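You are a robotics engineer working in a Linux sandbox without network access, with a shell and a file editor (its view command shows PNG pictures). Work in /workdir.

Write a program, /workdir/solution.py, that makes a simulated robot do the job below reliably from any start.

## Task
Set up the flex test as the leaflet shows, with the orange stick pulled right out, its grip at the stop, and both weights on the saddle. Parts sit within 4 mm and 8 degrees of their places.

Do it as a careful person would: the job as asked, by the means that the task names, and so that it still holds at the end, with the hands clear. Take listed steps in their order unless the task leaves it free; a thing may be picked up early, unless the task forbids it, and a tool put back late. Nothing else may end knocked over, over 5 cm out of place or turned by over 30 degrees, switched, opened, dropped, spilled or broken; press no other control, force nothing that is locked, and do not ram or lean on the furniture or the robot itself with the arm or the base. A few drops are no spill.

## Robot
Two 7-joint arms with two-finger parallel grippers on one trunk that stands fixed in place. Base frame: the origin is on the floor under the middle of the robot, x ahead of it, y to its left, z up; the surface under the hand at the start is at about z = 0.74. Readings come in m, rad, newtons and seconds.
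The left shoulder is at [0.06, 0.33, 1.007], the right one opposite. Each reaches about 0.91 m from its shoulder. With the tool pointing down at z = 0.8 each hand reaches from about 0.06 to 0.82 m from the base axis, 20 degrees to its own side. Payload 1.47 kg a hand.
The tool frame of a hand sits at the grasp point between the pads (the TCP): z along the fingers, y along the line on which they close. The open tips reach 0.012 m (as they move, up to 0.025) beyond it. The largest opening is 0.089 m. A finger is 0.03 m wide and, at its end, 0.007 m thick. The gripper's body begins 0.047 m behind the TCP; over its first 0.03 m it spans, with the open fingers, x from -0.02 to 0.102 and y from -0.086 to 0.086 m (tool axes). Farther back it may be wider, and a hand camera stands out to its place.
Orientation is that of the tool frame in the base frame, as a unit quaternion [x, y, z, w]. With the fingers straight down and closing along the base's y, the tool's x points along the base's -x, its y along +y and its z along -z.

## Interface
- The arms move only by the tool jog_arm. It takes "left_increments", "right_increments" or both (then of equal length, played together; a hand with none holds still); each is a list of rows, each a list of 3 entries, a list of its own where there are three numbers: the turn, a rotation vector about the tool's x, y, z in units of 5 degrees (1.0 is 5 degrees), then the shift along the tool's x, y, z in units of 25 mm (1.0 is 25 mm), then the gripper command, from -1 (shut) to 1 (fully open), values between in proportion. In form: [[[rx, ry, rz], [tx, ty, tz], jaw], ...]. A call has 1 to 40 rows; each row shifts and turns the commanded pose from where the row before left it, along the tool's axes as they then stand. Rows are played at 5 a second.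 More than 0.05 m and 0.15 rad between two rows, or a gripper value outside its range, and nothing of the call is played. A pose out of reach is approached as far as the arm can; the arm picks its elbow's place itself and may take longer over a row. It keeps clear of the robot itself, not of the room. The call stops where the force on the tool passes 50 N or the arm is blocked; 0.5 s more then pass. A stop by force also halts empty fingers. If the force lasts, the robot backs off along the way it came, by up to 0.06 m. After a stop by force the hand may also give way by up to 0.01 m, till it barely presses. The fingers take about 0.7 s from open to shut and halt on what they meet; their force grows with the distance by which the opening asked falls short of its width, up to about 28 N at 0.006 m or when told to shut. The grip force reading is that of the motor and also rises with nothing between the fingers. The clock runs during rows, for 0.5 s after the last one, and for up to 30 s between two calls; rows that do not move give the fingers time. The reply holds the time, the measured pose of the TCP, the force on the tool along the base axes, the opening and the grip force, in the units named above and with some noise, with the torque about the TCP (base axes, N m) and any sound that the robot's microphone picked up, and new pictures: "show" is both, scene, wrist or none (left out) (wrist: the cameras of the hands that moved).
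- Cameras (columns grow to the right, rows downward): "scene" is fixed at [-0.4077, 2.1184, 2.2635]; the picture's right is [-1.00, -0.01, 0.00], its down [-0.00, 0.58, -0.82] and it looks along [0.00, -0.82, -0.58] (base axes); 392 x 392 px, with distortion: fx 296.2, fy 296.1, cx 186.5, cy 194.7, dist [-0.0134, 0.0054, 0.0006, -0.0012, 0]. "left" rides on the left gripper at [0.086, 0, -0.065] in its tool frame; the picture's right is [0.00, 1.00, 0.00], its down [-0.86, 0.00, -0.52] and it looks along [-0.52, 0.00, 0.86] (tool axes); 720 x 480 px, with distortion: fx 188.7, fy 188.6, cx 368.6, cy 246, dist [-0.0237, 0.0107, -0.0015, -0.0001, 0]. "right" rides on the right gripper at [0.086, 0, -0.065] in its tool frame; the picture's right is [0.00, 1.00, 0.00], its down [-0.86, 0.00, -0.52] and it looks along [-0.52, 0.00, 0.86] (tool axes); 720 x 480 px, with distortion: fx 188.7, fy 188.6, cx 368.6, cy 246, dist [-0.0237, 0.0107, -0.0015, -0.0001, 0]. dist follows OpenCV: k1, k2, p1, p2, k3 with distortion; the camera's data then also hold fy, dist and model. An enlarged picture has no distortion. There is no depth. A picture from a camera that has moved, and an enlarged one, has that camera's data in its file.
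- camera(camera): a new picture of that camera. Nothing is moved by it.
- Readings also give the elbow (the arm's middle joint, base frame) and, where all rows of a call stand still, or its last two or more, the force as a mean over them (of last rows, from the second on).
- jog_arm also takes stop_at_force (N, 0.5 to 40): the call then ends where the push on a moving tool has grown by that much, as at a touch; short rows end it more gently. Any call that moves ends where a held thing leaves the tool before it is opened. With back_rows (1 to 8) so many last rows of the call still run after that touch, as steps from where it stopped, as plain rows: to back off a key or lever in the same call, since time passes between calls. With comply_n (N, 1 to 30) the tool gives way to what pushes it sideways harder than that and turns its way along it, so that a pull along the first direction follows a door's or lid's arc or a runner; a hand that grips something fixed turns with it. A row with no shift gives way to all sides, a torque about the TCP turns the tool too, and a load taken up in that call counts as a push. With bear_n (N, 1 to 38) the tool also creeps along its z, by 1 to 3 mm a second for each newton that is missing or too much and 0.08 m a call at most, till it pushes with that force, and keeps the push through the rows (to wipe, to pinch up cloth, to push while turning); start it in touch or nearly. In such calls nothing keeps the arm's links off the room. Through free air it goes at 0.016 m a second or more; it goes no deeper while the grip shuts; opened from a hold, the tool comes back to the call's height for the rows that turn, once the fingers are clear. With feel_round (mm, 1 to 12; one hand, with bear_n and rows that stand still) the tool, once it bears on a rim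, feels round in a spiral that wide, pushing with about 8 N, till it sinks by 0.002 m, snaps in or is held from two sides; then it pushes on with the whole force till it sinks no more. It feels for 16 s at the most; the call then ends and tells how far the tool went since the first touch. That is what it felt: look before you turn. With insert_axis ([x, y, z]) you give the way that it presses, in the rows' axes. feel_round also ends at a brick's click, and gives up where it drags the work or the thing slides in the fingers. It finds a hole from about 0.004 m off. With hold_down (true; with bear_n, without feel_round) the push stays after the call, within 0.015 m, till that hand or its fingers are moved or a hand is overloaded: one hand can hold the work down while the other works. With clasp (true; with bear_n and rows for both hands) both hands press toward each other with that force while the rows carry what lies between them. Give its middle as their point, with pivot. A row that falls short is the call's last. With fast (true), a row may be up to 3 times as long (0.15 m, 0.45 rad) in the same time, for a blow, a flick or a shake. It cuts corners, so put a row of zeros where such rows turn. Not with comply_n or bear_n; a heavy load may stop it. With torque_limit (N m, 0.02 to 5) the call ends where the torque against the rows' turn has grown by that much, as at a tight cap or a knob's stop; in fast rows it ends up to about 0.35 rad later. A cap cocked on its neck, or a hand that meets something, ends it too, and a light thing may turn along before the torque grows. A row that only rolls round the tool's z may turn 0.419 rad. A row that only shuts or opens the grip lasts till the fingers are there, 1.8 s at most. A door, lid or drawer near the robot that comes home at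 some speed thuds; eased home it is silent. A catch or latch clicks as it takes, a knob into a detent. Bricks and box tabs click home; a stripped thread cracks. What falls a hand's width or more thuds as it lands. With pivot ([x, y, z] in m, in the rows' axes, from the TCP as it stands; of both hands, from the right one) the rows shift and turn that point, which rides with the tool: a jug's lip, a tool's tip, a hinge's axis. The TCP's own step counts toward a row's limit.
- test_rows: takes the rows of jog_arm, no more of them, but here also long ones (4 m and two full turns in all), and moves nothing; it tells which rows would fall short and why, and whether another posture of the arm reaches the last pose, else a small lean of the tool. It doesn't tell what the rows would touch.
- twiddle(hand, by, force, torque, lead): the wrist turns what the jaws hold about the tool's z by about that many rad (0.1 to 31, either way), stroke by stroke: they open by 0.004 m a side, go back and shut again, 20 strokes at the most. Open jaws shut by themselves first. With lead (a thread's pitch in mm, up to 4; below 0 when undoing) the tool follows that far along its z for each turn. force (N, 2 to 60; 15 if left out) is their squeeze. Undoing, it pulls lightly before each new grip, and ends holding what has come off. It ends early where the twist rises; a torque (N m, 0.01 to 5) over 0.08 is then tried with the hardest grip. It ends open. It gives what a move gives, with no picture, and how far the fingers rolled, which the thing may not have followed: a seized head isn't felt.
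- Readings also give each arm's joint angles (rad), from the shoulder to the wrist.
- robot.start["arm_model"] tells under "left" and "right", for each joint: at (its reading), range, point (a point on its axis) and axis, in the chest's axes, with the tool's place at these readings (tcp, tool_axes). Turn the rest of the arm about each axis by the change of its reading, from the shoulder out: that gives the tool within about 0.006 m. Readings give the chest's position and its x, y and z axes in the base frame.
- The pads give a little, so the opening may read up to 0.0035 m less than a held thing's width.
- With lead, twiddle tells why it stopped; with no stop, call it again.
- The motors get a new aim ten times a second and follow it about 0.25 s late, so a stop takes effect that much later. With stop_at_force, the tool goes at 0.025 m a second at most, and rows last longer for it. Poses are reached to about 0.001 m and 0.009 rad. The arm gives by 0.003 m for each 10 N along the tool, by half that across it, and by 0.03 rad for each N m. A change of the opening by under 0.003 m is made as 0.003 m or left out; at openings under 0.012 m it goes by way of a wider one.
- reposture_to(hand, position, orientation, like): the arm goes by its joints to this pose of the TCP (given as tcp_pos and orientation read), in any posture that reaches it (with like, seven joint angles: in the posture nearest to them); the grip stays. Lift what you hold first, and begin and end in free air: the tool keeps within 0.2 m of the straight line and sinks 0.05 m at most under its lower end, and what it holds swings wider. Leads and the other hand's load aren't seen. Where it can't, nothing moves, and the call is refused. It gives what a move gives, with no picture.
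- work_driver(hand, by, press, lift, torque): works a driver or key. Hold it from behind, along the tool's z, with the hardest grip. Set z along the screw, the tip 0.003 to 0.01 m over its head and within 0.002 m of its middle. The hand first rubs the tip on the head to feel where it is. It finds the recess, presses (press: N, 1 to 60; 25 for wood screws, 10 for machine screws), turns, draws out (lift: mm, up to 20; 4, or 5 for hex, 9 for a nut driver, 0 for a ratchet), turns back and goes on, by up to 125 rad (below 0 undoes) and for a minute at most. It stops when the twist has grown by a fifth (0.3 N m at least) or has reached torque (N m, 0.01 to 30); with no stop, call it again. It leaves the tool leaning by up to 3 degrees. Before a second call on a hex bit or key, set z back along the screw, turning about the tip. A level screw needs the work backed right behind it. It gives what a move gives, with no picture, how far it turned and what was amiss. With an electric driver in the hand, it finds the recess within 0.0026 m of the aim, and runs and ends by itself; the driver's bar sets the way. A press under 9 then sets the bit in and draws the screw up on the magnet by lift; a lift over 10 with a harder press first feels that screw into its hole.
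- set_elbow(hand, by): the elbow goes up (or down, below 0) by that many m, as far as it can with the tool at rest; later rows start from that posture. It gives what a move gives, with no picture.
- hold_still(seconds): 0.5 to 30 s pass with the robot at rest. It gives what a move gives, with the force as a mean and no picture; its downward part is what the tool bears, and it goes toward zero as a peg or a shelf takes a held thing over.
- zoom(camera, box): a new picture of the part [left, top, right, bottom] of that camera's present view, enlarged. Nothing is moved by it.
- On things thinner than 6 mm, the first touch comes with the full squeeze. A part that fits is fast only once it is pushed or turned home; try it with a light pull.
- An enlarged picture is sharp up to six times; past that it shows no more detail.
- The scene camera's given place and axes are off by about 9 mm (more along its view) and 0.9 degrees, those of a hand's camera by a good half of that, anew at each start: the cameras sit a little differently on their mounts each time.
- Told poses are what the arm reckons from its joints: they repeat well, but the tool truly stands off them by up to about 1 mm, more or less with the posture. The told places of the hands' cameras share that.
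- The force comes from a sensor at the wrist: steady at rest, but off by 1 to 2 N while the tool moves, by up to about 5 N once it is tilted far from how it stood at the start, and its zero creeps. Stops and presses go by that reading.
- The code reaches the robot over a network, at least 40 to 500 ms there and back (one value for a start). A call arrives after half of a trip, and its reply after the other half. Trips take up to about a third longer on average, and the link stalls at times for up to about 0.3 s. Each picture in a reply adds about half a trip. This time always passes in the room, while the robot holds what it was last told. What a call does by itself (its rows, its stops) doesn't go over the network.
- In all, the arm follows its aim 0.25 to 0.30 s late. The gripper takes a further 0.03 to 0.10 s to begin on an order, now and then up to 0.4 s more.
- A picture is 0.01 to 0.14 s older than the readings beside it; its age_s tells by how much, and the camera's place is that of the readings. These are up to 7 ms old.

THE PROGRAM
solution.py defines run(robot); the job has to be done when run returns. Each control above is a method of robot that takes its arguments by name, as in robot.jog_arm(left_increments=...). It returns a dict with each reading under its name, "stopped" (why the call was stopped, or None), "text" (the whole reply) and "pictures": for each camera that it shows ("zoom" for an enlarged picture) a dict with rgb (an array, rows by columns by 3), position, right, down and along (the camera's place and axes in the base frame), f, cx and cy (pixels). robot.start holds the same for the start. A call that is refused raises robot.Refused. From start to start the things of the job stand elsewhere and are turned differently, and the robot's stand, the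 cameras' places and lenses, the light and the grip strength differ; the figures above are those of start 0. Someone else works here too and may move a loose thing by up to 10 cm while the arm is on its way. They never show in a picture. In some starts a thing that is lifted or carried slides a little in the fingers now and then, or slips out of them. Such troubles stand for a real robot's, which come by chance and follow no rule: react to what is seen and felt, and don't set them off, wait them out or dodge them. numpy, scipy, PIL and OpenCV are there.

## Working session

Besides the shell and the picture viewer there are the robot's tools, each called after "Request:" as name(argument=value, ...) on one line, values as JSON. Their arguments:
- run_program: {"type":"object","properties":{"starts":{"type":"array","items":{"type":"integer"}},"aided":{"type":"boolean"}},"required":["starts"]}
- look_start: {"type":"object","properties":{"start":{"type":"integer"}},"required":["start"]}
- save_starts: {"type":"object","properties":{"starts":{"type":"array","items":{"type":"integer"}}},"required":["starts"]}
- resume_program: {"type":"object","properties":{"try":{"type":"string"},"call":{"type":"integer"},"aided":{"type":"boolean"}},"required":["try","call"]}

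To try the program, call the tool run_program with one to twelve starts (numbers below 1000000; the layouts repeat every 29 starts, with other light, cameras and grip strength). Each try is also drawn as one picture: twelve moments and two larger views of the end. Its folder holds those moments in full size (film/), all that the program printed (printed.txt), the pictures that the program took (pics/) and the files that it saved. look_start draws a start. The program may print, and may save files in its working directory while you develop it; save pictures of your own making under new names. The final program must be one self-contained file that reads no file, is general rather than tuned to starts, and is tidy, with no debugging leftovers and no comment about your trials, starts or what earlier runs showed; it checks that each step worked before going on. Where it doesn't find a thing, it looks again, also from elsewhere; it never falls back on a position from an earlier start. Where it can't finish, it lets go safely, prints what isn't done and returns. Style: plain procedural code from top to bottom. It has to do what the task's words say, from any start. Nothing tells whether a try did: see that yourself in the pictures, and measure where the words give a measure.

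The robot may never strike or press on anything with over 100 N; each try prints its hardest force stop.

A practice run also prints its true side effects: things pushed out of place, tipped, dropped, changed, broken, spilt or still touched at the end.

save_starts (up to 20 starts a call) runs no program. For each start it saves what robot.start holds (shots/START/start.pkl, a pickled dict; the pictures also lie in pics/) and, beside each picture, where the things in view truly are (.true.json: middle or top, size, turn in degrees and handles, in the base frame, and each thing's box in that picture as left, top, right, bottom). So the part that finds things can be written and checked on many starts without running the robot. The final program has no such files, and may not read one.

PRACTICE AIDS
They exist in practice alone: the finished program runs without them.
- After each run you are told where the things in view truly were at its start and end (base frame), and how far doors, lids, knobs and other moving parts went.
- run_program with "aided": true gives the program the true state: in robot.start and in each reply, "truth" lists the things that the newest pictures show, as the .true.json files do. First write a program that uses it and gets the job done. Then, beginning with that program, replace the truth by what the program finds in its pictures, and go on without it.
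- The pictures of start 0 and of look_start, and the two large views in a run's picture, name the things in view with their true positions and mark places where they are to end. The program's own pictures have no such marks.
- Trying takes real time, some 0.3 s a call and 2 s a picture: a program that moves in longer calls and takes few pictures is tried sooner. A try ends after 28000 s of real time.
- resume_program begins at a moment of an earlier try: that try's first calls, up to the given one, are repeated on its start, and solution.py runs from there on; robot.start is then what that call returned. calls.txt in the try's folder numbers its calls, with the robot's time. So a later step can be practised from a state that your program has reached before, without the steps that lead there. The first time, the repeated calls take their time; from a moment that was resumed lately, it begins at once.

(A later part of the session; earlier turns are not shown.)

```bash
cd /workdir && wc -l src/*.py && cat build.sh && cat src/a_geometry.py src/b_shapes.py src/c_fit.py
```

```text
  171 src/a_geometry.py
  153 src/b_shapes.py
  167 src/c_fit.py
  211 src/c_see.py
  179 src/d_arm.py
  176 src/e_plan.py
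  116 src/f_find.py
  213 src/g_parts.py
  236 src/h_stick.py
   88 src/i_main.py
 1710 total
#!/bin/bash
cd /workdir; if [ "$1" = final ]; then cat src/*.py > solution.py; else cat src/*.py dev/hooks.py $1 > solution.py; fi; python3 -c "import solution" && wc -l solution.py
import collections
import functools
import itertools

import cv2
import numpy as np
from scipy.spatial import ConvexHull
from scipy.spatial.transform import Rotation

MM = 0.001
X, Y, Z = np.eye(3)


# ---------------------------------------------------------------- poses (4 x 4 matrices)

def frame(place=(0, 0, 0), turn=np.eye(3)):
    pose = np.eye(4)
    pose[:3, :3], pose[:3, 3] = turn, place
    return pose


def shift(x=0.0, y=0.0, z=0.0):
    return frame((x, y, z))


def spin(axis, degrees):
    return frame(turn=Rotation.from_rotvec(np.asarray(axis) * np.radians(degrees)).as_matrix())


def twist(step):
    return frame(step[:3], Rotation.from_rotvec(step[3:]).as_matrix())


def untwist(pose):
    return np.r_[pose[:3, 3], Rotation.from_matrix(pose[:3, :3]).as_rotvec()]


def inverse(pose):
    return frame(-pose[:3, :3].T @ pose[:3, 3], pose[:3, :3].T)


def apply(pose, points):
    return np.asarray(points) @ pose[:3, :3].T + pose[:3, 3]


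def unit(vector):
    return vector / np.maximum(np.linalg.norm(vector, axis=-1, keepdims=True), 1e-12)


def bearing(vector):
    return np.degrees(np.arctan2(vector[1], vector[0]))


def nearest_turn(angle, to):
    return to + (angle - to + 180) % 360 - 180


def slope(pose):
    return np.degrees(np.arccos(np.clip(pose[2, 2], -1, 1)))


# ---------------------------------------------------------------- shapes (built in mm, kept in m)
# A shape is a set of convex solids, with points on its visible edges and its round shafts.
# It is told by the first of its colours, which all its solids have unless "tinted" lists some.

def new_shape(spacing, *colours):
    return {"spacing": spacing, "points": np.zeros((0, 3)), "tangents": np.zeros((0, 3)),
            "shafts": [], "corners": [], "planes": [], "colours": colours}


def add_edge_points(shape, points, tangents):
    shape["points"] = np.vstack([shape["points"], points * MM])
    shape["tangents"] = np.vstack([shape["tangents"], np.broadcast_to(tangents, points.shape)])


def spread(length, spacing):
    count = max(1, round(length / spacing))
    return (np.arange(count) + 0.5) / count


def add_line(shape, a, b):
    a, b = np.array(a, float), np.array(b, float)
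    share = spread(np.linalg.norm(b - a), shape["spacing"])
    add_edge_points(shape, a + share[:, None] * (b - a), unit(b - a))


def circle(axis, count):
    angle = np.arange(count)[:, None] * 2 * np.pi / count
    return np.cos(angle) * np.cross(Y, axis) + np.sin(angle) * Y


def add_ring(shape, centre, axis, radius):
    spokes = circle(axis, 16 if radius < 6 else 32 if radius < 15 else 72)
    add_edge_points(shape, np.array(centre) + radius * spokes, np.cross(axis, spokes))


def add_solid(shape, corners):
    corners = np.array(corners, float) * MM
    shape["corners"].append(corners)
    shape["planes"].append(np.unique(ConvexHull(corners).equations.round(6), axis=0))


def add_profile(shape, outline, x0, x1):
    """Edges of an outline in (y, z) drawn out along x."""
    for a, b in zip(outline, outline[1:] + outline[:1]):
        add_line(shape, (x0, *a), (x1, *a))
        add_line(shape, (x0, *a), (x0, *b))
        add_line(shape, (x1, *a), (x1, *b))


def add_block(shape, xs, ys, zs, edges=True):
    add_solid(shape, list(itertools.product(xs, ys, zs)))
    if edges:
        add_profile(shape, [(ys[0], zs[0]), (ys[1], zs[0]), (ys[1], zs[1]), (ys[0], zs[1])], *xs)


def add_shaft(shape, foot, axis, radius, length, rims=(0, 1)):
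    foot = np.array(foot, float)
    spokes = radius * circle(axis, 16 if radius < 15 else 36)
    add_solid(shape, np.vstack([foot + spokes, foot + spokes + axis * length]))
    stations = spread(length, min(shape["spacing"], 2.5)) * length
    shape["shafts"].append((foot * MM, axis, radius * MM, stations * MM))
    for end in rims:
        add_ring(shape, foot + axis * length * end, axis, radius)


def edge_points(shape, eye):
    """Edge points and their tangents, with the shafts' outlines as seen from eye."""
    points, tangents = [shape["points"]], [shape["tangents"]]
    for foot, axis, radius, stations in shape["shafts"]:
        out = eye - foot - axis * ((eye - foot) @ axis)
        cos = min(radius / np.linalg.norm(out), 1)
        for side in (-1, 1):
            rim = cos * unit(out) + side * np.sqrt(1 - cos * cos) * np.cross(axis, unit(out))
            points.append(foot + radius * rim + stations[:, None] * axis)
            tangents.append(np.tile(axis, (len(stations), 1)))
    return np.vstack(points), np.vstack(tangents)


def hidden(shape, eye, points, margin):
    """Which points the shape, grown by margin, hides from eye (all in the shape's frame)."""
    covered = np.zeros(len(points), bool)
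    for planes in shape["planes"]:
        start = planes[:, :3] @ eye + planes[:, 3] - margin
        rate = (points - eye) @ planes[:, :3].T + 1e-12
        cross = -start / rate
        covered |= np.where(rate < 0, cross, 0).max(1).clip(0) < np.where(rate > 0, cross, 1).min(1).clip(None, 1)
    return covered


def distance_to(shape, points):
    """A lower bound on each point's distance from the shape; below zero inside it."""
    return np.min([(points @ planes[:, :3].T + planes[:, 3]).max(1) for planes in shape["planes"]], axis=0)


def surface_points(shape):
    if "surface" not in shape:
        sides = [foot + radius * spoke + stations[::2, None] * axis
                 for foot, axis, radius, stations in shape["shafts"] for spoke in circle(axis, 6)]
        shape["surface"] = np.vstack([shape["points"][::2]] + sides + [corners[:8] for corners in shape["corners"]])
    return shape["surface"]


def gap_between(shape, pose, other_shape, other_pose):
    """About the least distance between two shapes; one that is over 0.05 m may be given too short."""
    relative = inverse(other_pose) @ pose
    points, others = apply(relative, surface_points(shape)), surface_points(other_shape)
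    apart = np.maximum(points.min(0) - others.max(0), others.min(0) - points.max(0)).max()
    if apart > 0.05:
        return apart
    return min(distance_to(other_shape, points).min(), distance_to(shape, apply(inverse(relative), others)).min())


# ---------------------------------------------------------------- the kit and the hand

BED_TOP, STOP_FACE, PIN_TOP, POST_TOP = 20, -242, 37.5, 114
GRIP_PINS, TIP_PINS, POSTS = -185, 205, 21
STICK_AXIS, SADDLE_SEAT, SADDLE_TOP, SADDLE_PIN, WEIGHT_TOP = 62, 69, 13.7, 56, 16
TRAVEL, BUTT = 120, -1.6
TUBE, HANDLE = 0.0168, 0.0236
TABLE = 0.74
MAX_OPENING, JAW_ROOM, PICK_HOVER, RELAY_COST = 0.0889, 0.014, 0.07, 5
CAMERA_IN_TOOL = shift(0.086, 0, -0.065) @ spin(Y, -31.15) @ spin(Z, 90)


def add_pin(shape, x, y, foot, top, radius, chamfer):
    add_shaft(shape, (x, y, foot), Z, radius, top - chamfer - foot)
    add_ring(shape, (x, y, top), Z, radius - chamfer)
    add_solid(shape, np.vstack([(x, y, top - cut) + circle(Z, 12) * (radius - chamfer + cut) for cut in (0, chamfer)]))


def bed_shape():
    shape = new_shape(3, "black")
    add_block(shape, (-249.4, 249.4), (-49.4, 49.4), (2.4, BED_TOP))
    add_block(shape, (-249.7, STOP_FACE - 0.5), (-15.8, 15.8), (BED_TOP, 76))
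    for side in (-1, 1):
        add_pin(shape, GRIP_PINS, side * 26, BED_TOP, PIN_TOP, 2.95, 1.45)
        add_pin(shape, TIP_PINS, side * 20, BED_TOP, PIN_TOP, 2.95, 1.45)
        add_pin(shape, POSTS, side * 33, BED_TOP, POST_TOP, 3.95, 1.8)
    shape["tinted"] = [1]
    return shape


def rest_shape(hole, top, groove, colour):
    shape = new_shape(1.5, colour)
    end, wall, flange, face = hole + 6.8, hole - 6.95, 11.6, 12.93
    half = [(end, 0), (end, flange), (wall, flange), (wall, top), (wall - 2.05, top)]
    add_profile(shape, half + [(0, groove)] + [(-y, z) for y, z in half[::-1]], -face, face)
    add_block(shape, (-face, face), (-end, end), (0, flange), edges=False)
    for side in (-1, 1):
        cheek = [(-2, 0), (wall, 0), (wall, top), (wall - 2.05, top), (-2, groove - 2)]
        add_solid(shape, [(x, side * y, z) for x in (-face, face) for y, z in cheek])
        add_ring(shape, (0, side * hole, flange), Z, 3.65)
    return shape


def saddle_shape():
    shape = new_shape(1.5, "red")
    add_block(shape, (-21.8, 21.8), (-41.9, 41.9), (0, SADDLE_TOP))
    for side in (-1, 1):
        add_shaft(shape, (0, side * 33, SADDLE_TOP), Z, 7.85, 16)
        add_ring(shape, (0, side * 33, SADDLE_TOP + 16), Z, 4.4)
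    add_pin(shape, 0, 0, SADDLE_TOP, SADDLE_PIN - 0.2, 3.95, 1.85)
    return shape


def weight_shape():
    shape = new_shape(1.5, "brass")
    add_shaft(shape, (0, 0, 0.3), Z, 21.95, WEIGHT_TOP - 0.6)
    for z in (0, WEIGHT_TOP):
        add_ring(shape, (0, 0, z), Z, 4.65)
    return shape


def stick_shape(middle=None, tip=None):
    """The stick along x from its butt, its two sections drawn out by so many mm; without these, its handle end."""
    shape = new_shape(2.5, *(("orange", "black") if middle is None else ("black", "orange")))
    pieces = [(1.4, 118.7, 11.8, (0, 1)), (118.7, 202.8, 8.27, ()), (202.8, 216, 9.6, (0, 1) if middle else (0,))]
    if middle is not None:
        both = middle + tip
        pieces += [(216, 218.5 + middle, 7.25, ()), (218.5 + middle, 231.5 + middle, 8.65, (0, 1)),
                   (231.5 + middle, 233.7 + both, 6, ()), (233.7 + both, 258.7 + both, 7.7, (0, 1)),
                   (258.7 + both, 266 + both, 3, ())]
    for start, end, radius, rims in pieces:
        add_shaft(shape, (start, 0, 0), X, radius, end - start, rims)
    shape["tinted"] = [0] if middle is None else [2, 4, 6]
    return shape


def board_shape(length, width):
    shape = new_shape(5)
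    add_block(shape, (-length / 2, length / 2), (-width / 2, width / 2), (0, 9))
    return shape


def leaflet_shape():
    shape = new_shape(6, "black", "blue", "red", "orange", "brass")
    add_solid(shape, [(x, y, z) for y in (-210, 210) for x, z in [(0, 0), (190, 0), (148, 263)]])
    sheet = [(0.5, -210, 1), (0.5, 210, 1), (148, 210, 263), (148, -210, 263)]
    for a, b in zip(sheet, sheet[1:] + sheet[:1]):
        add_line(shape, a, b)
    return shape


def finger_tip(width):
    """How far the finger tips reach beyond the TCP at an opening (m)."""
    return np.sqrt(0.055 ** 2 - (width / 2 - 0.009) ** 2) - 0.0312


def hand_shape(width, whole=True):
    return hand_shape_mm(round(width / MM * 2) / 2, whole)


@functools.lru_cache(maxsize=None)
def hand_shape_mm(width, whole):
    shape = new_shape(6, "black")
    pad, tip = width / 2, finger_tip(width * MM) / MM
    for side in (-1, 1):
        add_block(shape, (-16, 16), (side * pad, side * (pad + 7)), (tip - 41, tip))
        add_block(shape, (-8, 8), (side * (pad + 7), side * (pad + 14)), (tip - 45, tip - 13))
        knuckle = [(pad + 2, tip - 41), (pad + 18, tip - 37), (pad + 35, tip - 60), (45, -95), (12, -70)]
        add_solid(shape, [(x, side * y, z) for x in (-13, 13) for y, z in knuckle])
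        add_profile(shape, [(side * y, z) for y, z in knuckle], -13, 13)
    add_block(shape, (-23, 23), (-60, 60), (-80, -47))
    if whole:
        add_block(shape, (-52, 52), (-52, 52), (-247, -75))
        add_block(shape, (21, 104), (-24, 24), (-100, -47))
    return shape


def finger_outline(width):
    """The edges of the fingers that the hand's own camera sees against the room."""
    shape = new_shape(1)
    pad, tip = width / MM / 2, finger_tip(width) / MM
    for side in (-1, 1):
        for a, b in [((-15.1, 0, -6), (-15.1, 0, -31)), ((-10, 0, 0), (10, 0, 0)),
                     ((15.57, 6.92, -6), (15.57, 6.92, -12)), ((7.52, 13.9, -18), (7.52, 13.9, -31)),
                     ((14.93, 3, -0.57), (14.93, 5.5, -0.57))]:
            add_line(shape, *[(x, side * (pad + y), tip + z) for x, y, z in (a, b)])
    return shape


# Each part: its colour, the turns about z that leave it the same, how it may lie toppled, and its holds.
# A hold is the yaw of the jaws, the width, the lowest and highest level gripped (mm) and a cost.
REST_TOPPLED = [spin(Y, 90), spin(X, 114), spin(X, 180)]
WEIGHT = {"shape": weight_shape(), "turns": range(0, 360, 15), "toppled": [spin(X, 90)],
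          "holds": [(0, 44, 2.5, 16, 0)]}
KIT = {"grip rest": {"shape": rest_shape(26, 41.5, 24.5, "black"), "turns": (0, 180),
                     "toppled": REST_TOPPLED, "holds": [(90, 26, 8, 36, 0), (0, 38, 20, 41, 0.3)]},
       "tip rest": {"shape": rest_shape(20, 44.35, 33.25, "blue"), "turns": (0, 180),
                    "toppled": REST_TOPPLED, "holds": [(90, 26, 12, 40, 0), (0, 26, 20, 44, 0.3)]},
       "stick": {"shape": stick_shape()},
       "saddle": {"shape": saddle_shape(), "turns": (0, 180),
                  "toppled": [spin(Y, 90), spin(Y, 113), spin(X, 92), spin(X, 145)],
                  "holds": [(90, 44, 2.5, 13.7, 0), (90, 8, 20, 54, 1)] + [(yaw, 8, 32, 54, 2) for yaw in (0, 45, 135)]},
       "first weight": WEIGHT, "second weight": WEIGHT}
BED = bed_shape()

# Where each part goes on the bed (x, z), and how far over that it first meets its pins (mm).
SEATS = {"grip rest": (GRIP_PINS, BED_TOP, PIN_TOP - BED_TOP),
         "tip rest": (TIP_PINS, BED_TOP, PIN_TOP - BED_TOP),
         "saddle": (POSTS, SADDLE_SEAT, POST_TOP - SADDLE_SEAT),
         "first weight": (POSTS, SADDLE_SEAT + SADDLE_TOP, SADDLE_PIN - SADDLE_TOP),
         "second weight": (POSTS, SADDLE_SEAT + SADDLE_TOP + WEIGHT_TOP, SADDLE_PIN - SADDLE_TOP - WEIGHT_TOP)}


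# ---------------------------------------------------------------- fitting shapes to pictures
# A thing is a shape with a pose: in the base frame, or in a tool frame when it has a "hand".

def new_thing(shape, pose, hand=None):
    return {"shape": shape, "pose": pose, "hand": hand}


def new_shot(picture, hand, width):
    rgb, f = picture["rgb"], picture["f"]
    if "dist" in picture:
        lens = np.array([[f, 0, picture["cx"]], [0, picture["fy"], picture["cy"]], [0, 0, 1]])
        ideal = lens.copy()
        ideal[1, 1] = f
        rgb = cv2.undistort(rgb, lens, np.array(picture["dist"], float), None, ideal)
    axes = Rotation.from_matrix(np.column_stack([picture["right"], picture["down"], picture["along"]]))
    told = frame(picture["position"], axes.as_matrix())
    return {"rgb": rgb, "f": f, "centre": np.array([picture["cx"], picture["cy"]]) - 0.5, "hand": hand,
            "told": told, "tool": told @ inverse(CAMERA_IN_TOOL), "width": width, "blurred": {}}


def camera_pose(shot):
    return shot["told"] @ mounts[shot["hand"]]["pose"]


def pose_in_base(thing, shot):
    if thing["hand"] is None:
        return thing["pose"]
    return shot["tool"] @ thing["pose"]


def to_pixels(shot, points):
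    """Pixels of points given in the camera's frame."""
    return shot["centre"] + shot["f"] * points[..., :2] / np.maximum(points[..., 2:], 1e-3)


def project(shot, points):
    return to_pixels(shot, apply(inverse(camera_pose(shot)), points))


def on_level(shot, pixels, z):
    """Where the rays through pixels meet the level z."""
    camera = camera_pose(shot)
    slopes = (np.asarray(pixels) - shot["centre"]) / shot["f"]
    rays = np.concatenate([slopes, np.ones_like(slopes[..., :1])], -1) @ camera[:3, :3].T
    return camera[:3, 3] + rays * (z - camera[2, 3]) / np.minimum(rays[..., 2:], -1e-3)


def blurred(shot, sigma):
    if sigma not in shot["blurred"]:
        shot["blurred"][sigma] = cv2.GaussianBlur(np.log(shot["rgb"].astype(np.float32) + 30), (0, 0), sigma)
    return shot["blurred"][sigma]


def own_hand(shot):
    return new_thing(hand_shape(shot["width"], whole=False), np.eye(4), shot["hand"])


def visible_edges(shot, thing, screens):
    """The thing's edge points in view: own frame, camera frame, pixels, normals in the picture."""
    pose, camera = pose_in_base(thing, shot), camera_pose(shot)
    eye = apply(inverse(pose), camera[:3, 3])
    points, tangents = edge_points(thing["shape"], eye)
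    to_camera = inverse(camera) @ pose
    seen = apply(to_camera, points)
    pixels = to_pixels(shot, seen)
    along = to_pixels(shot, apply(to_camera, points + tangents * 1e-4)) - pixels
    size = np.array(shot["rgb"].shape[1::-1])
    keep = (seen[:, 2] > 0.03) & (pixels > 6).all(1) & (pixels < size - 7).all(1)
    keep &= np.linalg.norm(along, axis=1) > 0.2e-4 * shot["f"] / np.maximum(seen[:, 2], 0.03)
    keep[keep] = ~hidden(thing["shape"], eye, points[keep], -0.15 * MM)
    for screen in [] if thing is shot.get("fingers") else screens + [own_hand(shot)]:
        if screen is not thing and screen["hand"] in (None, shot["hand"]):
            back = inverse(pose_in_base(screen, shot))
            keep[keep] = ~hidden(screen["shape"], apply(back, camera[:3, 3]), apply(back @ pose, points[keep]),
                                 -0.15 * MM)
    return points[keep], seen[keep], pixels[keep], unit(along[keep])[:, ::-1] * [1, -1]


def edge_candidates(shot, pixels, normals, reach):
    """Offsets along the normals at which the picture has edges, and how clear these are."""
    sigma = 1.2 if reach < 10 else 2.0
    offsets = np.arange(-reach - 2, reach + 3.0)
    across = pixels[:, None] + offsets[:, None] * normals[:, None]
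    profile = 0
    for aside in (-3, 0, 3):
        grid = (across + aside * normals[:, None, ::-1] * [1, -1]).astype(np.float32)
        profile = profile + cv2.remap(blurred(shot, sigma), grid, None, cv2.INTER_LINEAR,
                                      borderMode=cv2.BORDER_REPLICATE) / 3
    rise = np.linalg.norm(profile[:, 2:] - profile[:, :-2], axis=2) * sigma
    before, middle, after = rise[:, :-2], rise[:, 1:-1], rise[:, 2:]
    peak = (middle >= before) & (middle > after) & (middle > 0.035)
    exact = offsets[2:-2] + np.where(peak, 0.5 * (after - before) / (2 * middle - before - after + 1e-9), 0)
    return exact, np.where(peak, middle ** 2 / (middle ** 2 + 0.12 ** 2), 0)


def jacobian(points, pull):
    return np.hstack([pull, np.cross(points, pull)])


def fit(shots, loose, fixed=(), screens=(), reaches=(24, 12, 6, 3)):
    """Moves the loose things (and camera mounts) till their edges lie on those of the pictures.

    loose holds pairs of a thing and how far it may stray from its pose (mm and degrees, own axes).
    """
    homes = [thing["pose"] for thing, _ in loose]
    firmness = 1 / (np.array([play for _, play in loose]) * np.r_[[MM] * 3, [np.pi / 180] * 3]).ravel() ** 2
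    column = {id(thing): 6 * k for k, (thing, _) in enumerate(loose)}
    things = [thing for thing, _ in loose if "shape" in thing] + list(fixed)
    for reach in reaches:
        rows, offsets, clarity = [], [], []
        for shot in shots:
            present = [thing for thing in things if thing["hand"] in (None, shot["hand"])]
            for thing in [shot["fingers"]] if "fingers" in shot else present:
                own, seen, pixels, normals = visible_edges(shot, thing, present + list(screens))
                if len(own) == 0:
                    continue
                pull = np.c_[normals, -(normals * seen[:, :2]).sum(1) / seen[:, 2]] * shot["f"] / seen[:, 2:]
                row = np.zeros((len(own), len(firmness)))
                if id(thing) in column:
                    turn = (inverse(camera_pose(shot)) @ pose_in_base(thing, shot))[:3, :3]
                    row[:, column[id(thing)]:][:, :6] = jacobian(own, pull @ turn)
                if id(mounts[shot["hand"]]) in column:
                    row[:, column[id(mounts[shot["hand"]])]:][:, :6] = -jacobian(seen, pull)
                found = edge_candidates(shot, pixels, normals, reach)
                rows.append(row), offsets.append(found[0]), clarity.append(found[1])
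        if not rows:
            return
        rows, offsets, clarity = np.vstack(rows), np.vstack(offsets), np.vstack(clarity)
        strayed = np.concatenate([untwist(inverse(home) @ thing["pose"]) for home, (thing, _) in zip(homes, loose)])
        step = np.zeros(len(firmness))
        for blur in reach * np.array([0.6, 0.6, 0.45, 0.45, 0.3, 0.3]):
            chance = clarity * np.exp(-0.5 * ((offsets - (rows @ step)[:, None]) / blur) ** 2)
            best = np.arange(len(rows)), chance.argmax(1)
            weighted = rows.T * chance[best] / (blur + 2) ** 2
            step = np.linalg.solve(weighted @ rows + np.diag(firmness), weighted @ offsets[best] - firmness * strayed)
        for k, (thing, _) in enumerate(loose):
            thing["pose"] = thing["pose"] @ twist(step[6 * k:6 * k + 6])


def agreement(shots, thing, screens=()):
    """The share of the thing's edge points in view that lie on an edge of the pictures, and their number."""
    hits = []
    for shot in shots:
        _, _, pixels, normals = visible_edges(shot, thing, list(screens))
        if len(pixels):
            offsets, clarity = edge_candidates(shot, pixels, normals, 3)
            hits.extend(((clarity > 0.15) & (np.abs(offsets) < 2)).any(1))
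    return (np.mean(hits) if hits else 0.0), len(hits)


def best_fit(shots, shape, poses, play, screens, reaches=(16, 10, 6, 3)):
    """Fits a shape from several guesses, favouring the first; gives the best score and that thing.

    Edges across a long shape count as much as all others, as they alone fix it lengthwise.
    """
    across = np.abs(shape["tangents"][:, 0]) < 0.99
    marks = dict(shape, points=shape["points"][across], tangents=shape["tangents"][across],
                 shafts=[shaft for shaft in shape["shafts"] if shaft[1][0] == 0])
    results = []
    for pose in poses:
        thing = new_thing(shape, pose)
        fit(shots, [(thing, play)], screens=screens, reaches=reaches)
        shares = [agreement(shots, dict(thing, shape=part), screens)[0] for part in (shape, marks)]
        results.append((np.mean(shares) + 0.04 * (not results), thing))
    return max(results, key=lambda entry: entry[0])
```

```bash
cd /workdir && cat src/c_see.py src/d_arm.py
```

```text
# ---------------------------------------------------------------- recognising things by colour and outline

def learn_table_colour(shot):
    places = [(x, y, TABLE) for x in np.arange(0.3, 0.7, 0.01) for y in np.arange(-0.3, 0.6, 0.01)]
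    light = np.log(sample(shot["rgb"].astype(np.float32), project(shot, places)[None])[0] + 8)
    light = light[np.isfinite(light).all(1)]
    table_colour[shot["hand"]] = np.median(light - light[:, 1:2], axis=0) + np.median(light[:, 1])


def sample(image, pixels):
    return cv2.remap(image, pixels.astype(np.float32), None, cv2.INTER_LINEAR, borderValue=(np.nan,) * 3)


def colour_mask(shot, colour):
    light = np.log(cv2.GaussianBlur(shot["rgb"].astype(np.float32), (0, 0), 0.7) + 8) - table_colour[shot["hand"]]
    level, red, blue = light[..., 1], light[..., 0] - light[..., 1], light[..., 2] - light[..., 1]
    grey = (red < 0.25) & (blue > -0.35) & (blue - red < 0.2)
    shade = level + 1.8 * np.maximum(red - blue - 0.12, 0)
    return {"blue": blue - red > 0.3,
            "red": (red > 0.3) & (blue > -np.minimum(0.55 * red, 1.2 * (red - 0.27))),
            "orange": (red > 0.42) & (blue < -0.65 * red) & (blue > -1.6 * red),
            "brass": blue + 0.8 * red < -0.36,
            "black": grey & (shade < -0.75),
            "maybe black": grey & (shade < -0.4),
            "maybe brass": (shot["rgb"][..., 0] > 245) & (blue + 0.8 * red < -0.12),
            "wood": (red - blue > 0.22) & (level > -0.6)}.get(colour, False)


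def reduced(shot, scale):
    small = cv2.resize(shot["rgb"], None, fx=scale, fy=scale, interpolation=cv2.INTER_AREA)
    return dict(shot, rgb=small, f=shot["f"] * scale, centre=(shot["centre"] + 0.5) * scale - 0.5, blurred={})


def tinted(shape):
    return [shape["corners"][k] for k in shape["tinted"]] if "tinted" in shape else shape["corners"]


def silhouette(shot, thing, solids=None):
    """The pixels that a thing's tinted solids, or the given ones, cover."""
    mask = np.zeros(shot["rgb"].shape[:2], np.uint8)
    to_camera = inverse(camera_pose(shot)) @ pose_in_base(thing, shot)
    for corners in solids or tinted(thing["shape"]):
        seen = apply(to_camera, corners)
        if seen[:, 2].max() > 0.01:
            cv2.fillConvexPoly(mask, cv2.convexHull((to_pixels(shot, seen) * 16).astype(np.int32)), 1, shift=4)
    return mask


def screens_for(name, hand):
    return [thing for other, thing in world.items() if other != name and thing["hand"] in (None, hand)]


def evidence(shot, name, colour, ignored=("board", "leaflet")):
    """Per pixel: 1 where the thing's colour shows, -1 where it does not, 0 where that cannot be told."""
    found = colour_mask(shot, colour)
    votes = np.where(found, 1, np.where(colour_mask(shot, "maybe " + colour), 0, -1)).astype(np.float32)
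    for other, thing in [("hand", own_hand(shot))] + list(world.items()):
        if other not in (name, *ignored) and thing["hand"] in (None, shot["hand"]):
            standing = thing["shape"]["corners"][other == "bed":]
            cover = cv2.dilate(silhouette(shot, thing, standing), np.ones((3, 3))) > 0
            votes[cover if colour in thing["shape"]["colours"] else cover & ~found] = 0
    return votes


def patches(shot, name):
    """Places on the table where a patch of the thing's colour and about its size shows, the likeliest first."""
    votes = evidence(shot, name, KIT[name]["shape"]["colours"][0], ignored=["board"])
    _, _, stats, middles = cv2.connectedComponentsWithStats((votes > 0).astype(np.uint8))
    found = []
    for area, middle in zip(stats[1:, cv2.CC_STAT_AREA], middles[1:]):
        place = on_level(shot, middle, TABLE + 0.025)
        ray = apply(inverse(camera_pose(shot)), place)
        size = area * (ray[2] / shot["f"]) ** 2 * ray[2] / np.linalg.norm(ray) / 0.002
        if 0.15 < size < 3.5 and 0.15 < place[0] < 0.95 and -0.55 < place[1] < 0.85:
            found.append((abs(np.log(size)), place))
    return [place for _, place in sorted(found, key=lambda entry: entry[0])]


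def overlap(shot, votes, thing):
    """How well the thing's silhouette and the patch of colour that it touches cover each other (0 to 1)."""
    inside = silhouette(shot, thing) > 0
    labels = cv2.connectedComponents((votes > 0).astype(np.uint8))[1]
    near = cv2.dilate(inside.astype(np.uint8), np.ones((13, 13))) > 0
    patch = np.isin(labels, labels[inside]) & (votes > 0) & near
    return (patch & inside).sum() / max((patch | inside & (votes < 0)).sum(), 0.3 * inside.sum(), 1)


def outline_of(thing):
    return apply(thing["pose"], np.vstack(thing["shape"]["corners"]))


def middle_of(shape):
    corners = np.vstack(tinted(shape))
    return (corners.min(0) + corners.max(0)) / 2


def recognise(shot, name, guesses, play, slide=0, tries=6):
    """Ranks guesses by the thing's colour, each slid by up to slide mm, and fits the best; gives a score and a thing."""
    middle = middle_of(guesses[0]["shape"])
    depth = apply(inverse(camera_pose(shot)) @ pose_in_base(guesses[0], shot), middle)[2]
    small = reduced(shot, np.clip(depth / shot["f"] / MM, 0.05, 1))
    votes, ranked = evidence(small, name, guesses[0]["shape"]["colours"][0]), []
    padded = np.pad(votes, slide)
    for guess in guesses:
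        cover = silhouette(small, guess)
        left, top, width, height = cv2.boundingRect(cover)
        if width and slide:
            match = cv2.matchTemplate(padded[top:top + height + 2 * slide, left:left + width + 2 * slide],
                                      cover[top:top + height, left:left + width].astype(np.float32), cv2.TM_CCORR)
            _, score, _, corner = cv2.minMaxLoc(match)
            centre = apply(guess["pose"], middle)
            target = on_level(small, project(small, centre) + corner - slide, centre[2])
            ranked.append((score, dict(guess, pose=shift(*target - centre) @ guess["pose"])))
        elif width:
            ranked.append(((votes * cover).sum(), dict(guess)))
    ranked.sort(key=lambda entry: -entry[0])
    screens, results = screens_for(name, shot["hand"]), [(0, None)]
    for _, thing in ranked[:tries]:
        fit([shot], [(thing, play)], screens=screens, reaches=(20, 12, 6, 3))
        share, count = agreement([shot], thing, screens)
        results.append((share * overlap(small, votes, thing) * (count > 40), thing))
    return max(results, key=lambda entry: entry[0])


def footing(place):
    """The level under a place, and the turns of a thing there that leans on the edge of the board or the bed."""
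    level, leans = TABLE, []
    for name in ("board", "bed"):
        if name in world:
            half = world[name]["shape"]["corners"][0].max(0)
            local = apply(inverse(world[name]["pose"]), place)[:2]
            side = np.argmax(np.abs(local) - half[:2])
            beyond = abs(local[side]) - half[side]
            level = max(level, TABLE + half[2] * (beyond < 0))
            if abs(beyond) < 0.04:
                outward = world[name]["pose"][:3, side] * np.sign(local[side])
                leans += [spin(np.cross(Z, outward), angle) for angle in (12, 24)]
    return level, leans


def lying(name, turn, place, level):
    """The pose of a part that lies on a level, so turned, with its middle over place."""
    corners = apply(turn, np.vstack(KIT[name]["shape"]["corners"]))
    middle = apply(turn, middle_of(KIT[name]["shape"]))
    return shift(place[0] - middle[0], place[1] - middle[1], level - corners[:, 2].min()) @ turn


def recognise_part(shot, name, place):
    """Tries the part upright, leaning on an edge and, failing these, toppled."""
    part, (level, leans) = KIT[name], footing(place)
    upright = [spin(Z, yaw) for yaw in ([0] if part is WEIGHT else range(0, 180, 10))]
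    groups = [[lying(name, turn, place, level) for turn in upright],
              [lying(name, lean @ turn, place, TABLE) for lean in leans for turn in upright],
              [lying(name, spin(Z, yaw) @ turn, place, level) for turn in part["toppled"] for yaw in range(0, 360, 12)]]
    best = (0, None)
    for poses, handicap, enough in zip(groups, (0, 0.03, 0.03), (1, 1, 0.72)):
        if poses and best[0] < enough:
            guesses = [new_thing(part["shape"], pose) for pose in poses]
            score, thing = recognise(shot, name, guesses, (10, 10, 4, 5, 5, 10), 30)
            best = max(best, (score - handicap, thing), key=lambda entry: entry[0])
    if best[1]:
        if slope(best[1]["pose"]) < (5 if leans else 15):
            middle, yaw = apply(best[1]["pose"], middle_of(part["shape"])), bearing(best[1]["pose"][:3, 0])
            best[1]["pose"] = shift(*middle) @ spin(Z, yaw) @ shift(*-middle_of(part["shape"]))
        ground(shot, best[1])
    return best


def ground(shot, thing):
    """Slides a fitted thing along the line of sight till it rests on the table, the board or the bed."""
    ray = apply(thing["pose"], middle_of(thing["shape"])) - camera_pose(shot)[:3, 3]
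    slabs = [world[name] for name in ("board", "bed") if name in world]
    for rise in np.arange(0.025, -0.0125, -0.0005):
        pose = shift(*ray / ray[2] * (rise - 0.0005)) @ thing["pose"]
        points = apply(pose, surface_points(thing["shape"]))
        gaps = [(apply(inverse(slab["pose"]), points) @ slab["shape"]["planes"][0][:, :3].T
                 + slab["shape"]["planes"][0][:, 3]).max(1).min() for slab in slabs]
        if min(gaps + [points[:, 2].min() - TABLE]) < 0:
            thing["pose"] = shift(*ray / ray[2] * rise) @ thing["pose"]
            return


def recognise_stick(shot, place):
    shape, pixel = KIT["stick"]["shape"], project(shot, place)
    guesses = [new_thing(shape, shift(*on_level(shot, pixel, TABLE + z)) @ spin(Z, yaw) @ shift(*-middle_of(shape)))
               for z in (0.012, 0.035, 0.062) for yaw in range(0, 360, 5)]
    score, stick = recognise(shot, "stick", guesses, (10, 10, 10, 0.01, 2, 5), 30, tries=12)
    if stick is None or (visible_edges(shot, stick, [])[0][:, 0] > 0.13).sum() < 25:
        return 0, None
    return score, stick


def scan(shot, image, rim, xs, ys, yaws):
    """Poses on the table, the best first, at which image is higher at the inner than at the outer points of rim."""
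    places = np.array([(x, y, TABLE) for x in np.arange(*xs, 0.008) for y in np.arange(*ys, 0.008)])
    found = []
    for yaw in yaws:
        points = places[:, None] + apply(spin(Z, yaw), np.reshape(rim, (-1, 3)) * MM)
        values = sample(image, project(shot, points)).reshape(len(places), -1, 2)
        score = np.nan_to_num(np.tanh((values[..., 0] - values[..., 1]) / 0.1)).mean(1)
        found.append((score.max(), shift(*places[score.argmax()]) @ spin(Z, yaw)))
    return [pose for _, pose in sorted(found, key=lambda entry: -entry[0])]


def rectangle_rim(length, width, z):
    rim = [[(x, side * (width / 2 + out), z) for out in (-7, 7)]
           for x in (spread(length, 35) - 0.5) * length for side in (-1, 1)]
    return rim + [[(side * (length / 2 + out), y, z) for out in (-7, 7)]
                  for y in (spread(width, 20) - 0.5) * width for side in (-1, 1)]


# ---------------------------------------------------------------- moving the arms

SIDE = {"left": 1, "right": -1}
OTHER = {"left": "right", "right": "left"}
SHOULDER = {hand: np.array([0.06, 0.33 * side, 1.007]) for hand, side in SIDE.items()}
DOWN = spin(Y, 180)

link = {}
state = {}
jaws = {}
mounts = {}
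table_colour = {}
bias = {}
world = {}
mounted = []
setbacks = collections.Counter()


class Trouble(Exception):
    """A step did not go as meant."""


def call(control, **arguments):
    reply = getattr(link["robot"], control)(**arguments)
    state.update({key: value for key, value in reply.items() if key != "pictures"})
    return reply


def reading(hand):
    return frame(state[hand + "_tcp_pos"], Rotation.from_quat(state[hand + "_orientation"]).as_matrix())


def tool(hand):
    """The tool's pose, in step with the told place of its camera."""
    return shift(*bias[hand]) @ reading(hand)


def opening(hand):
    return state[hand + "_gripper_width"]


def hand_pose(place, yaw):
    return shift(*place) @ spin(Z, yaw) @ DOWN


def lean_and_yaw(pose):
    """A tool's turn as a yaw (degrees) about the vertical, then a lean (a rotation vector)."""
    axis = np.cross(-Z, pose[:3, 2])
    lean = unit(axis) * np.arctan2(np.linalg.norm(axis), -pose[2, 2])
    return lean, bearing((twist(np.r_[0, 0, 0, -lean]) @ pose @ DOWN)[:3, 0])


def heading(hand, place):
    return bearing(np.asarray(place) - SHOULDER[hand])


def wrist_roll(hand, pose):
    """The last joint's angle (degrees from its middle) that a pose needs."""
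    flange = apply(pose, (0, 0, -0.247))
    return nearest_turn(lean_and_yaw(pose)[1] - heading(hand, flange) - 180, 0)


def arm_stretch(hand, pose):
    """The distance from the shoulder to the wrist that a pose needs."""
    flange, axis = apply(pose, (0, 0, -0.247)), pose[:3, 2]
    out = flange - SHOULDER[hand]
    return np.linalg.norm(out - 0.076 * unit(out - axis * (out @ axis)))


def within_reach(hand, pose):
    return 0.2 < arm_stretch(hand, pose) < 0.635 and abs(wrist_roll(hand, pose)) < 168


def unwound_yaw(hand, pose):
    return nearest_turn(lean_and_yaw(pose)[1], heading(hand, apply(pose, (0, 0, -0.247))) + 180 * SIDE[hand])


def present_yaw(hand):
    roll = 180 + np.degrees(state[hand + "_joint angles"][6])
    return nearest_turn(lean_and_yaw(tool(hand))[1], heading(hand, tool(hand)[:3, 3]) + SIDE[hand] * roll)


def path_through(hand, goals, stride=0.04, pivot=(0, 0, 0), short_way=False):
    """Poses, a row apart, from the present one through the goals; pivot moves in straight lines."""
    path, start, yaw = [], tool(hand), present_yaw(hand)
    for goal in goals:
        lean, (goal_lean, goal_yaw) = lean_and_yaw(start)[0], lean_and_yaw(goal)
        goal_yaw = nearest_turn(goal_yaw, yaw) if short_way else unwound_yaw(hand, goal)
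        a, b = apply(start, pivot), apply(goal, pivot)
        turn = np.linalg.norm(goal_lean - lean) + np.radians(abs(goal_yaw - yaw))
        count = int(max((np.linalg.norm(b - a) + turn * np.linalg.norm(pivot)) / stride, turn / 0.14)) + 1
        for share in np.arange(1, count + 1) / count:
            path.append(twist(np.r_[a + share * (b - a), lean + share * (goal_lean - lean)])
                        @ spin(Z, yaw + share * (goal_yaw - yaw)) @ DOWN @ shift(*-np.array(pivot)))
        start, yaw = goal, goal_yaw
    return path


def rows_along(hand, path):
    jaw = float(np.clip(2 * jaws[hand] / MAX_OPENING - 1, -1, 1))
    steps = [untwist(inverse(a) @ b) for a, b in zip([tool(hand)] + path, path)]
    return [[(np.degrees(step[3:]) / 5).tolist(), (step[:3] / 0.025).tolist(), jaw] for step in steps]


def can_follow(hand, path):
    rows = rows_along(hand, path[::-(len(path) // 41 + 1)][::-1])
    return "fall short" not in link["robot"].test_rows(**{hand + "_increments": rows})["text"]


def follow(hand, path, **options):
    """Plays a path and tells why it was stopped, if it was."""
    rows = rows_along(hand, path)
    for first in range(0, len(rows), 40):
        stopped = call("jog_arm", **{hand + "_increments": rows[first:first + 40]}, **options)["stopped"]
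        if stopped:
            return stopped
    return None


def move(hand, goal, stride=0.02, **options):
    """A short, straight move that ends at rest."""
    return follow(hand, path_through(hand, [goal], stride, short_way=True) + [goal], **options)


def set_jaws(hand, width):
    jaws[hand] = width
    follow(hand, [tool(hand)] * 5)


# ---------------------------------------------------------------- taking pictures

def shoot(hand, box=None):
    if box is None:
        picture = call("camera", camera=hand)["pictures"][hand]
    else:
        picture = call("zoom", camera=hand, box=[int(round(edge)) for edge in box])["pictures"]["zoom"]
    shot = new_shot(picture, hand, opening(hand))
    bias[hand] = shot["tool"][:3, 3] - reading(hand)[:3, 3]
    return shot


def shoot_at(hand, points, least=120):
    """An enlarged picture that takes in the points (base frame) with a margin."""
    seen = apply(inverse(tool(hand) @ CAMERA_IN_TOOL @ mounts[hand]["pose"]), points)
    pixels = to_pixels(link["wide"][hand], seen)
    size = np.array(link["wide"][hand]["rgb"].shape[1::-1])
    low, high = pixels.min(0), pixels.max(0)
    half = size / 2 * np.clip(max(((high - low + 16) / size).max(), least / size[0]), 0, 1)
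    middle = np.clip((low + high) / 2, half, size - half)
    return shoot(hand, np.r_[middle - half, middle + half])


def calibrate(hand):
    """Finds how the hand's camera sits on its mount from pictures of the fingers."""
    wide = link["wide"][hand]
    pad, tip = wide["width"] / MM / 2, finger_tip(wide["width"]) / MM
    rim = [((-13, 0, -z), (-20, -1, -z)) for z in range(4, 32, 3)]
    rim += [((14, 5, -z), (10, 17, -z)) for z in range(4, 32, 3)]
    rim += [((x, 0, -3), (x, -1, 3)) for x in range(-12, 13, 4)] + [((13, y, -3), (16, y, 2)) for y in (1, 3, 5)]
    rim = np.vstack([(np.array(rim) + (0, pad, tip)) * (MM, side * MM, MM) for side in (-1, 1)])
    dark = cv2.GaussianBlur(-np.log(wide["rgb"].max(2).clip(40, 110).astype(np.float32)), (0, 0), 0.8)
    offsets = np.array(list(itertools.product(np.arange(-21, 21.1, 1.5) * MM, repeat=3)))
    pixels = to_pixels(wide, apply(inverse(CAMERA_IN_TOOL), rim.reshape(-1, 3)) - offsets[:, None])
    contrast = np.nan_to_num(sample(dark, pixels).reshape(len(offsets), -1, 2) @ (1, -1)).mean(1)
    mounts[hand]["pose"] = frame(offsets[np.argsort(-contrast)[:8]].mean(0))

    shots, outlines = [], []
    for width in (MAX_OPENING, 0.03):
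        set_jaws(hand, width)
        outline = new_thing(finger_outline(opening(hand)), np.eye(4), hand)
        points = outline["shape"]["points"]
        for part in ([points] if width < 0.05 else [points[points[:, 1] > 0], points[points[:, 1] < 0]]):
            shots.append(shoot_at(hand, apply(tool(hand), part), least=170))
            shots[-1]["fingers"] = outline
    set_jaws(hand, MAX_OPENING)
    fit(shots, [(mounts[hand], (5, 5, 5, 0.6, 0.6, 0.6))], reaches=(24, 16, 10, 6, 4, 3, 3))
    return np.mean([agreement([shot], shot["fingers"])[0] for shot in shots]) > 0.7
```

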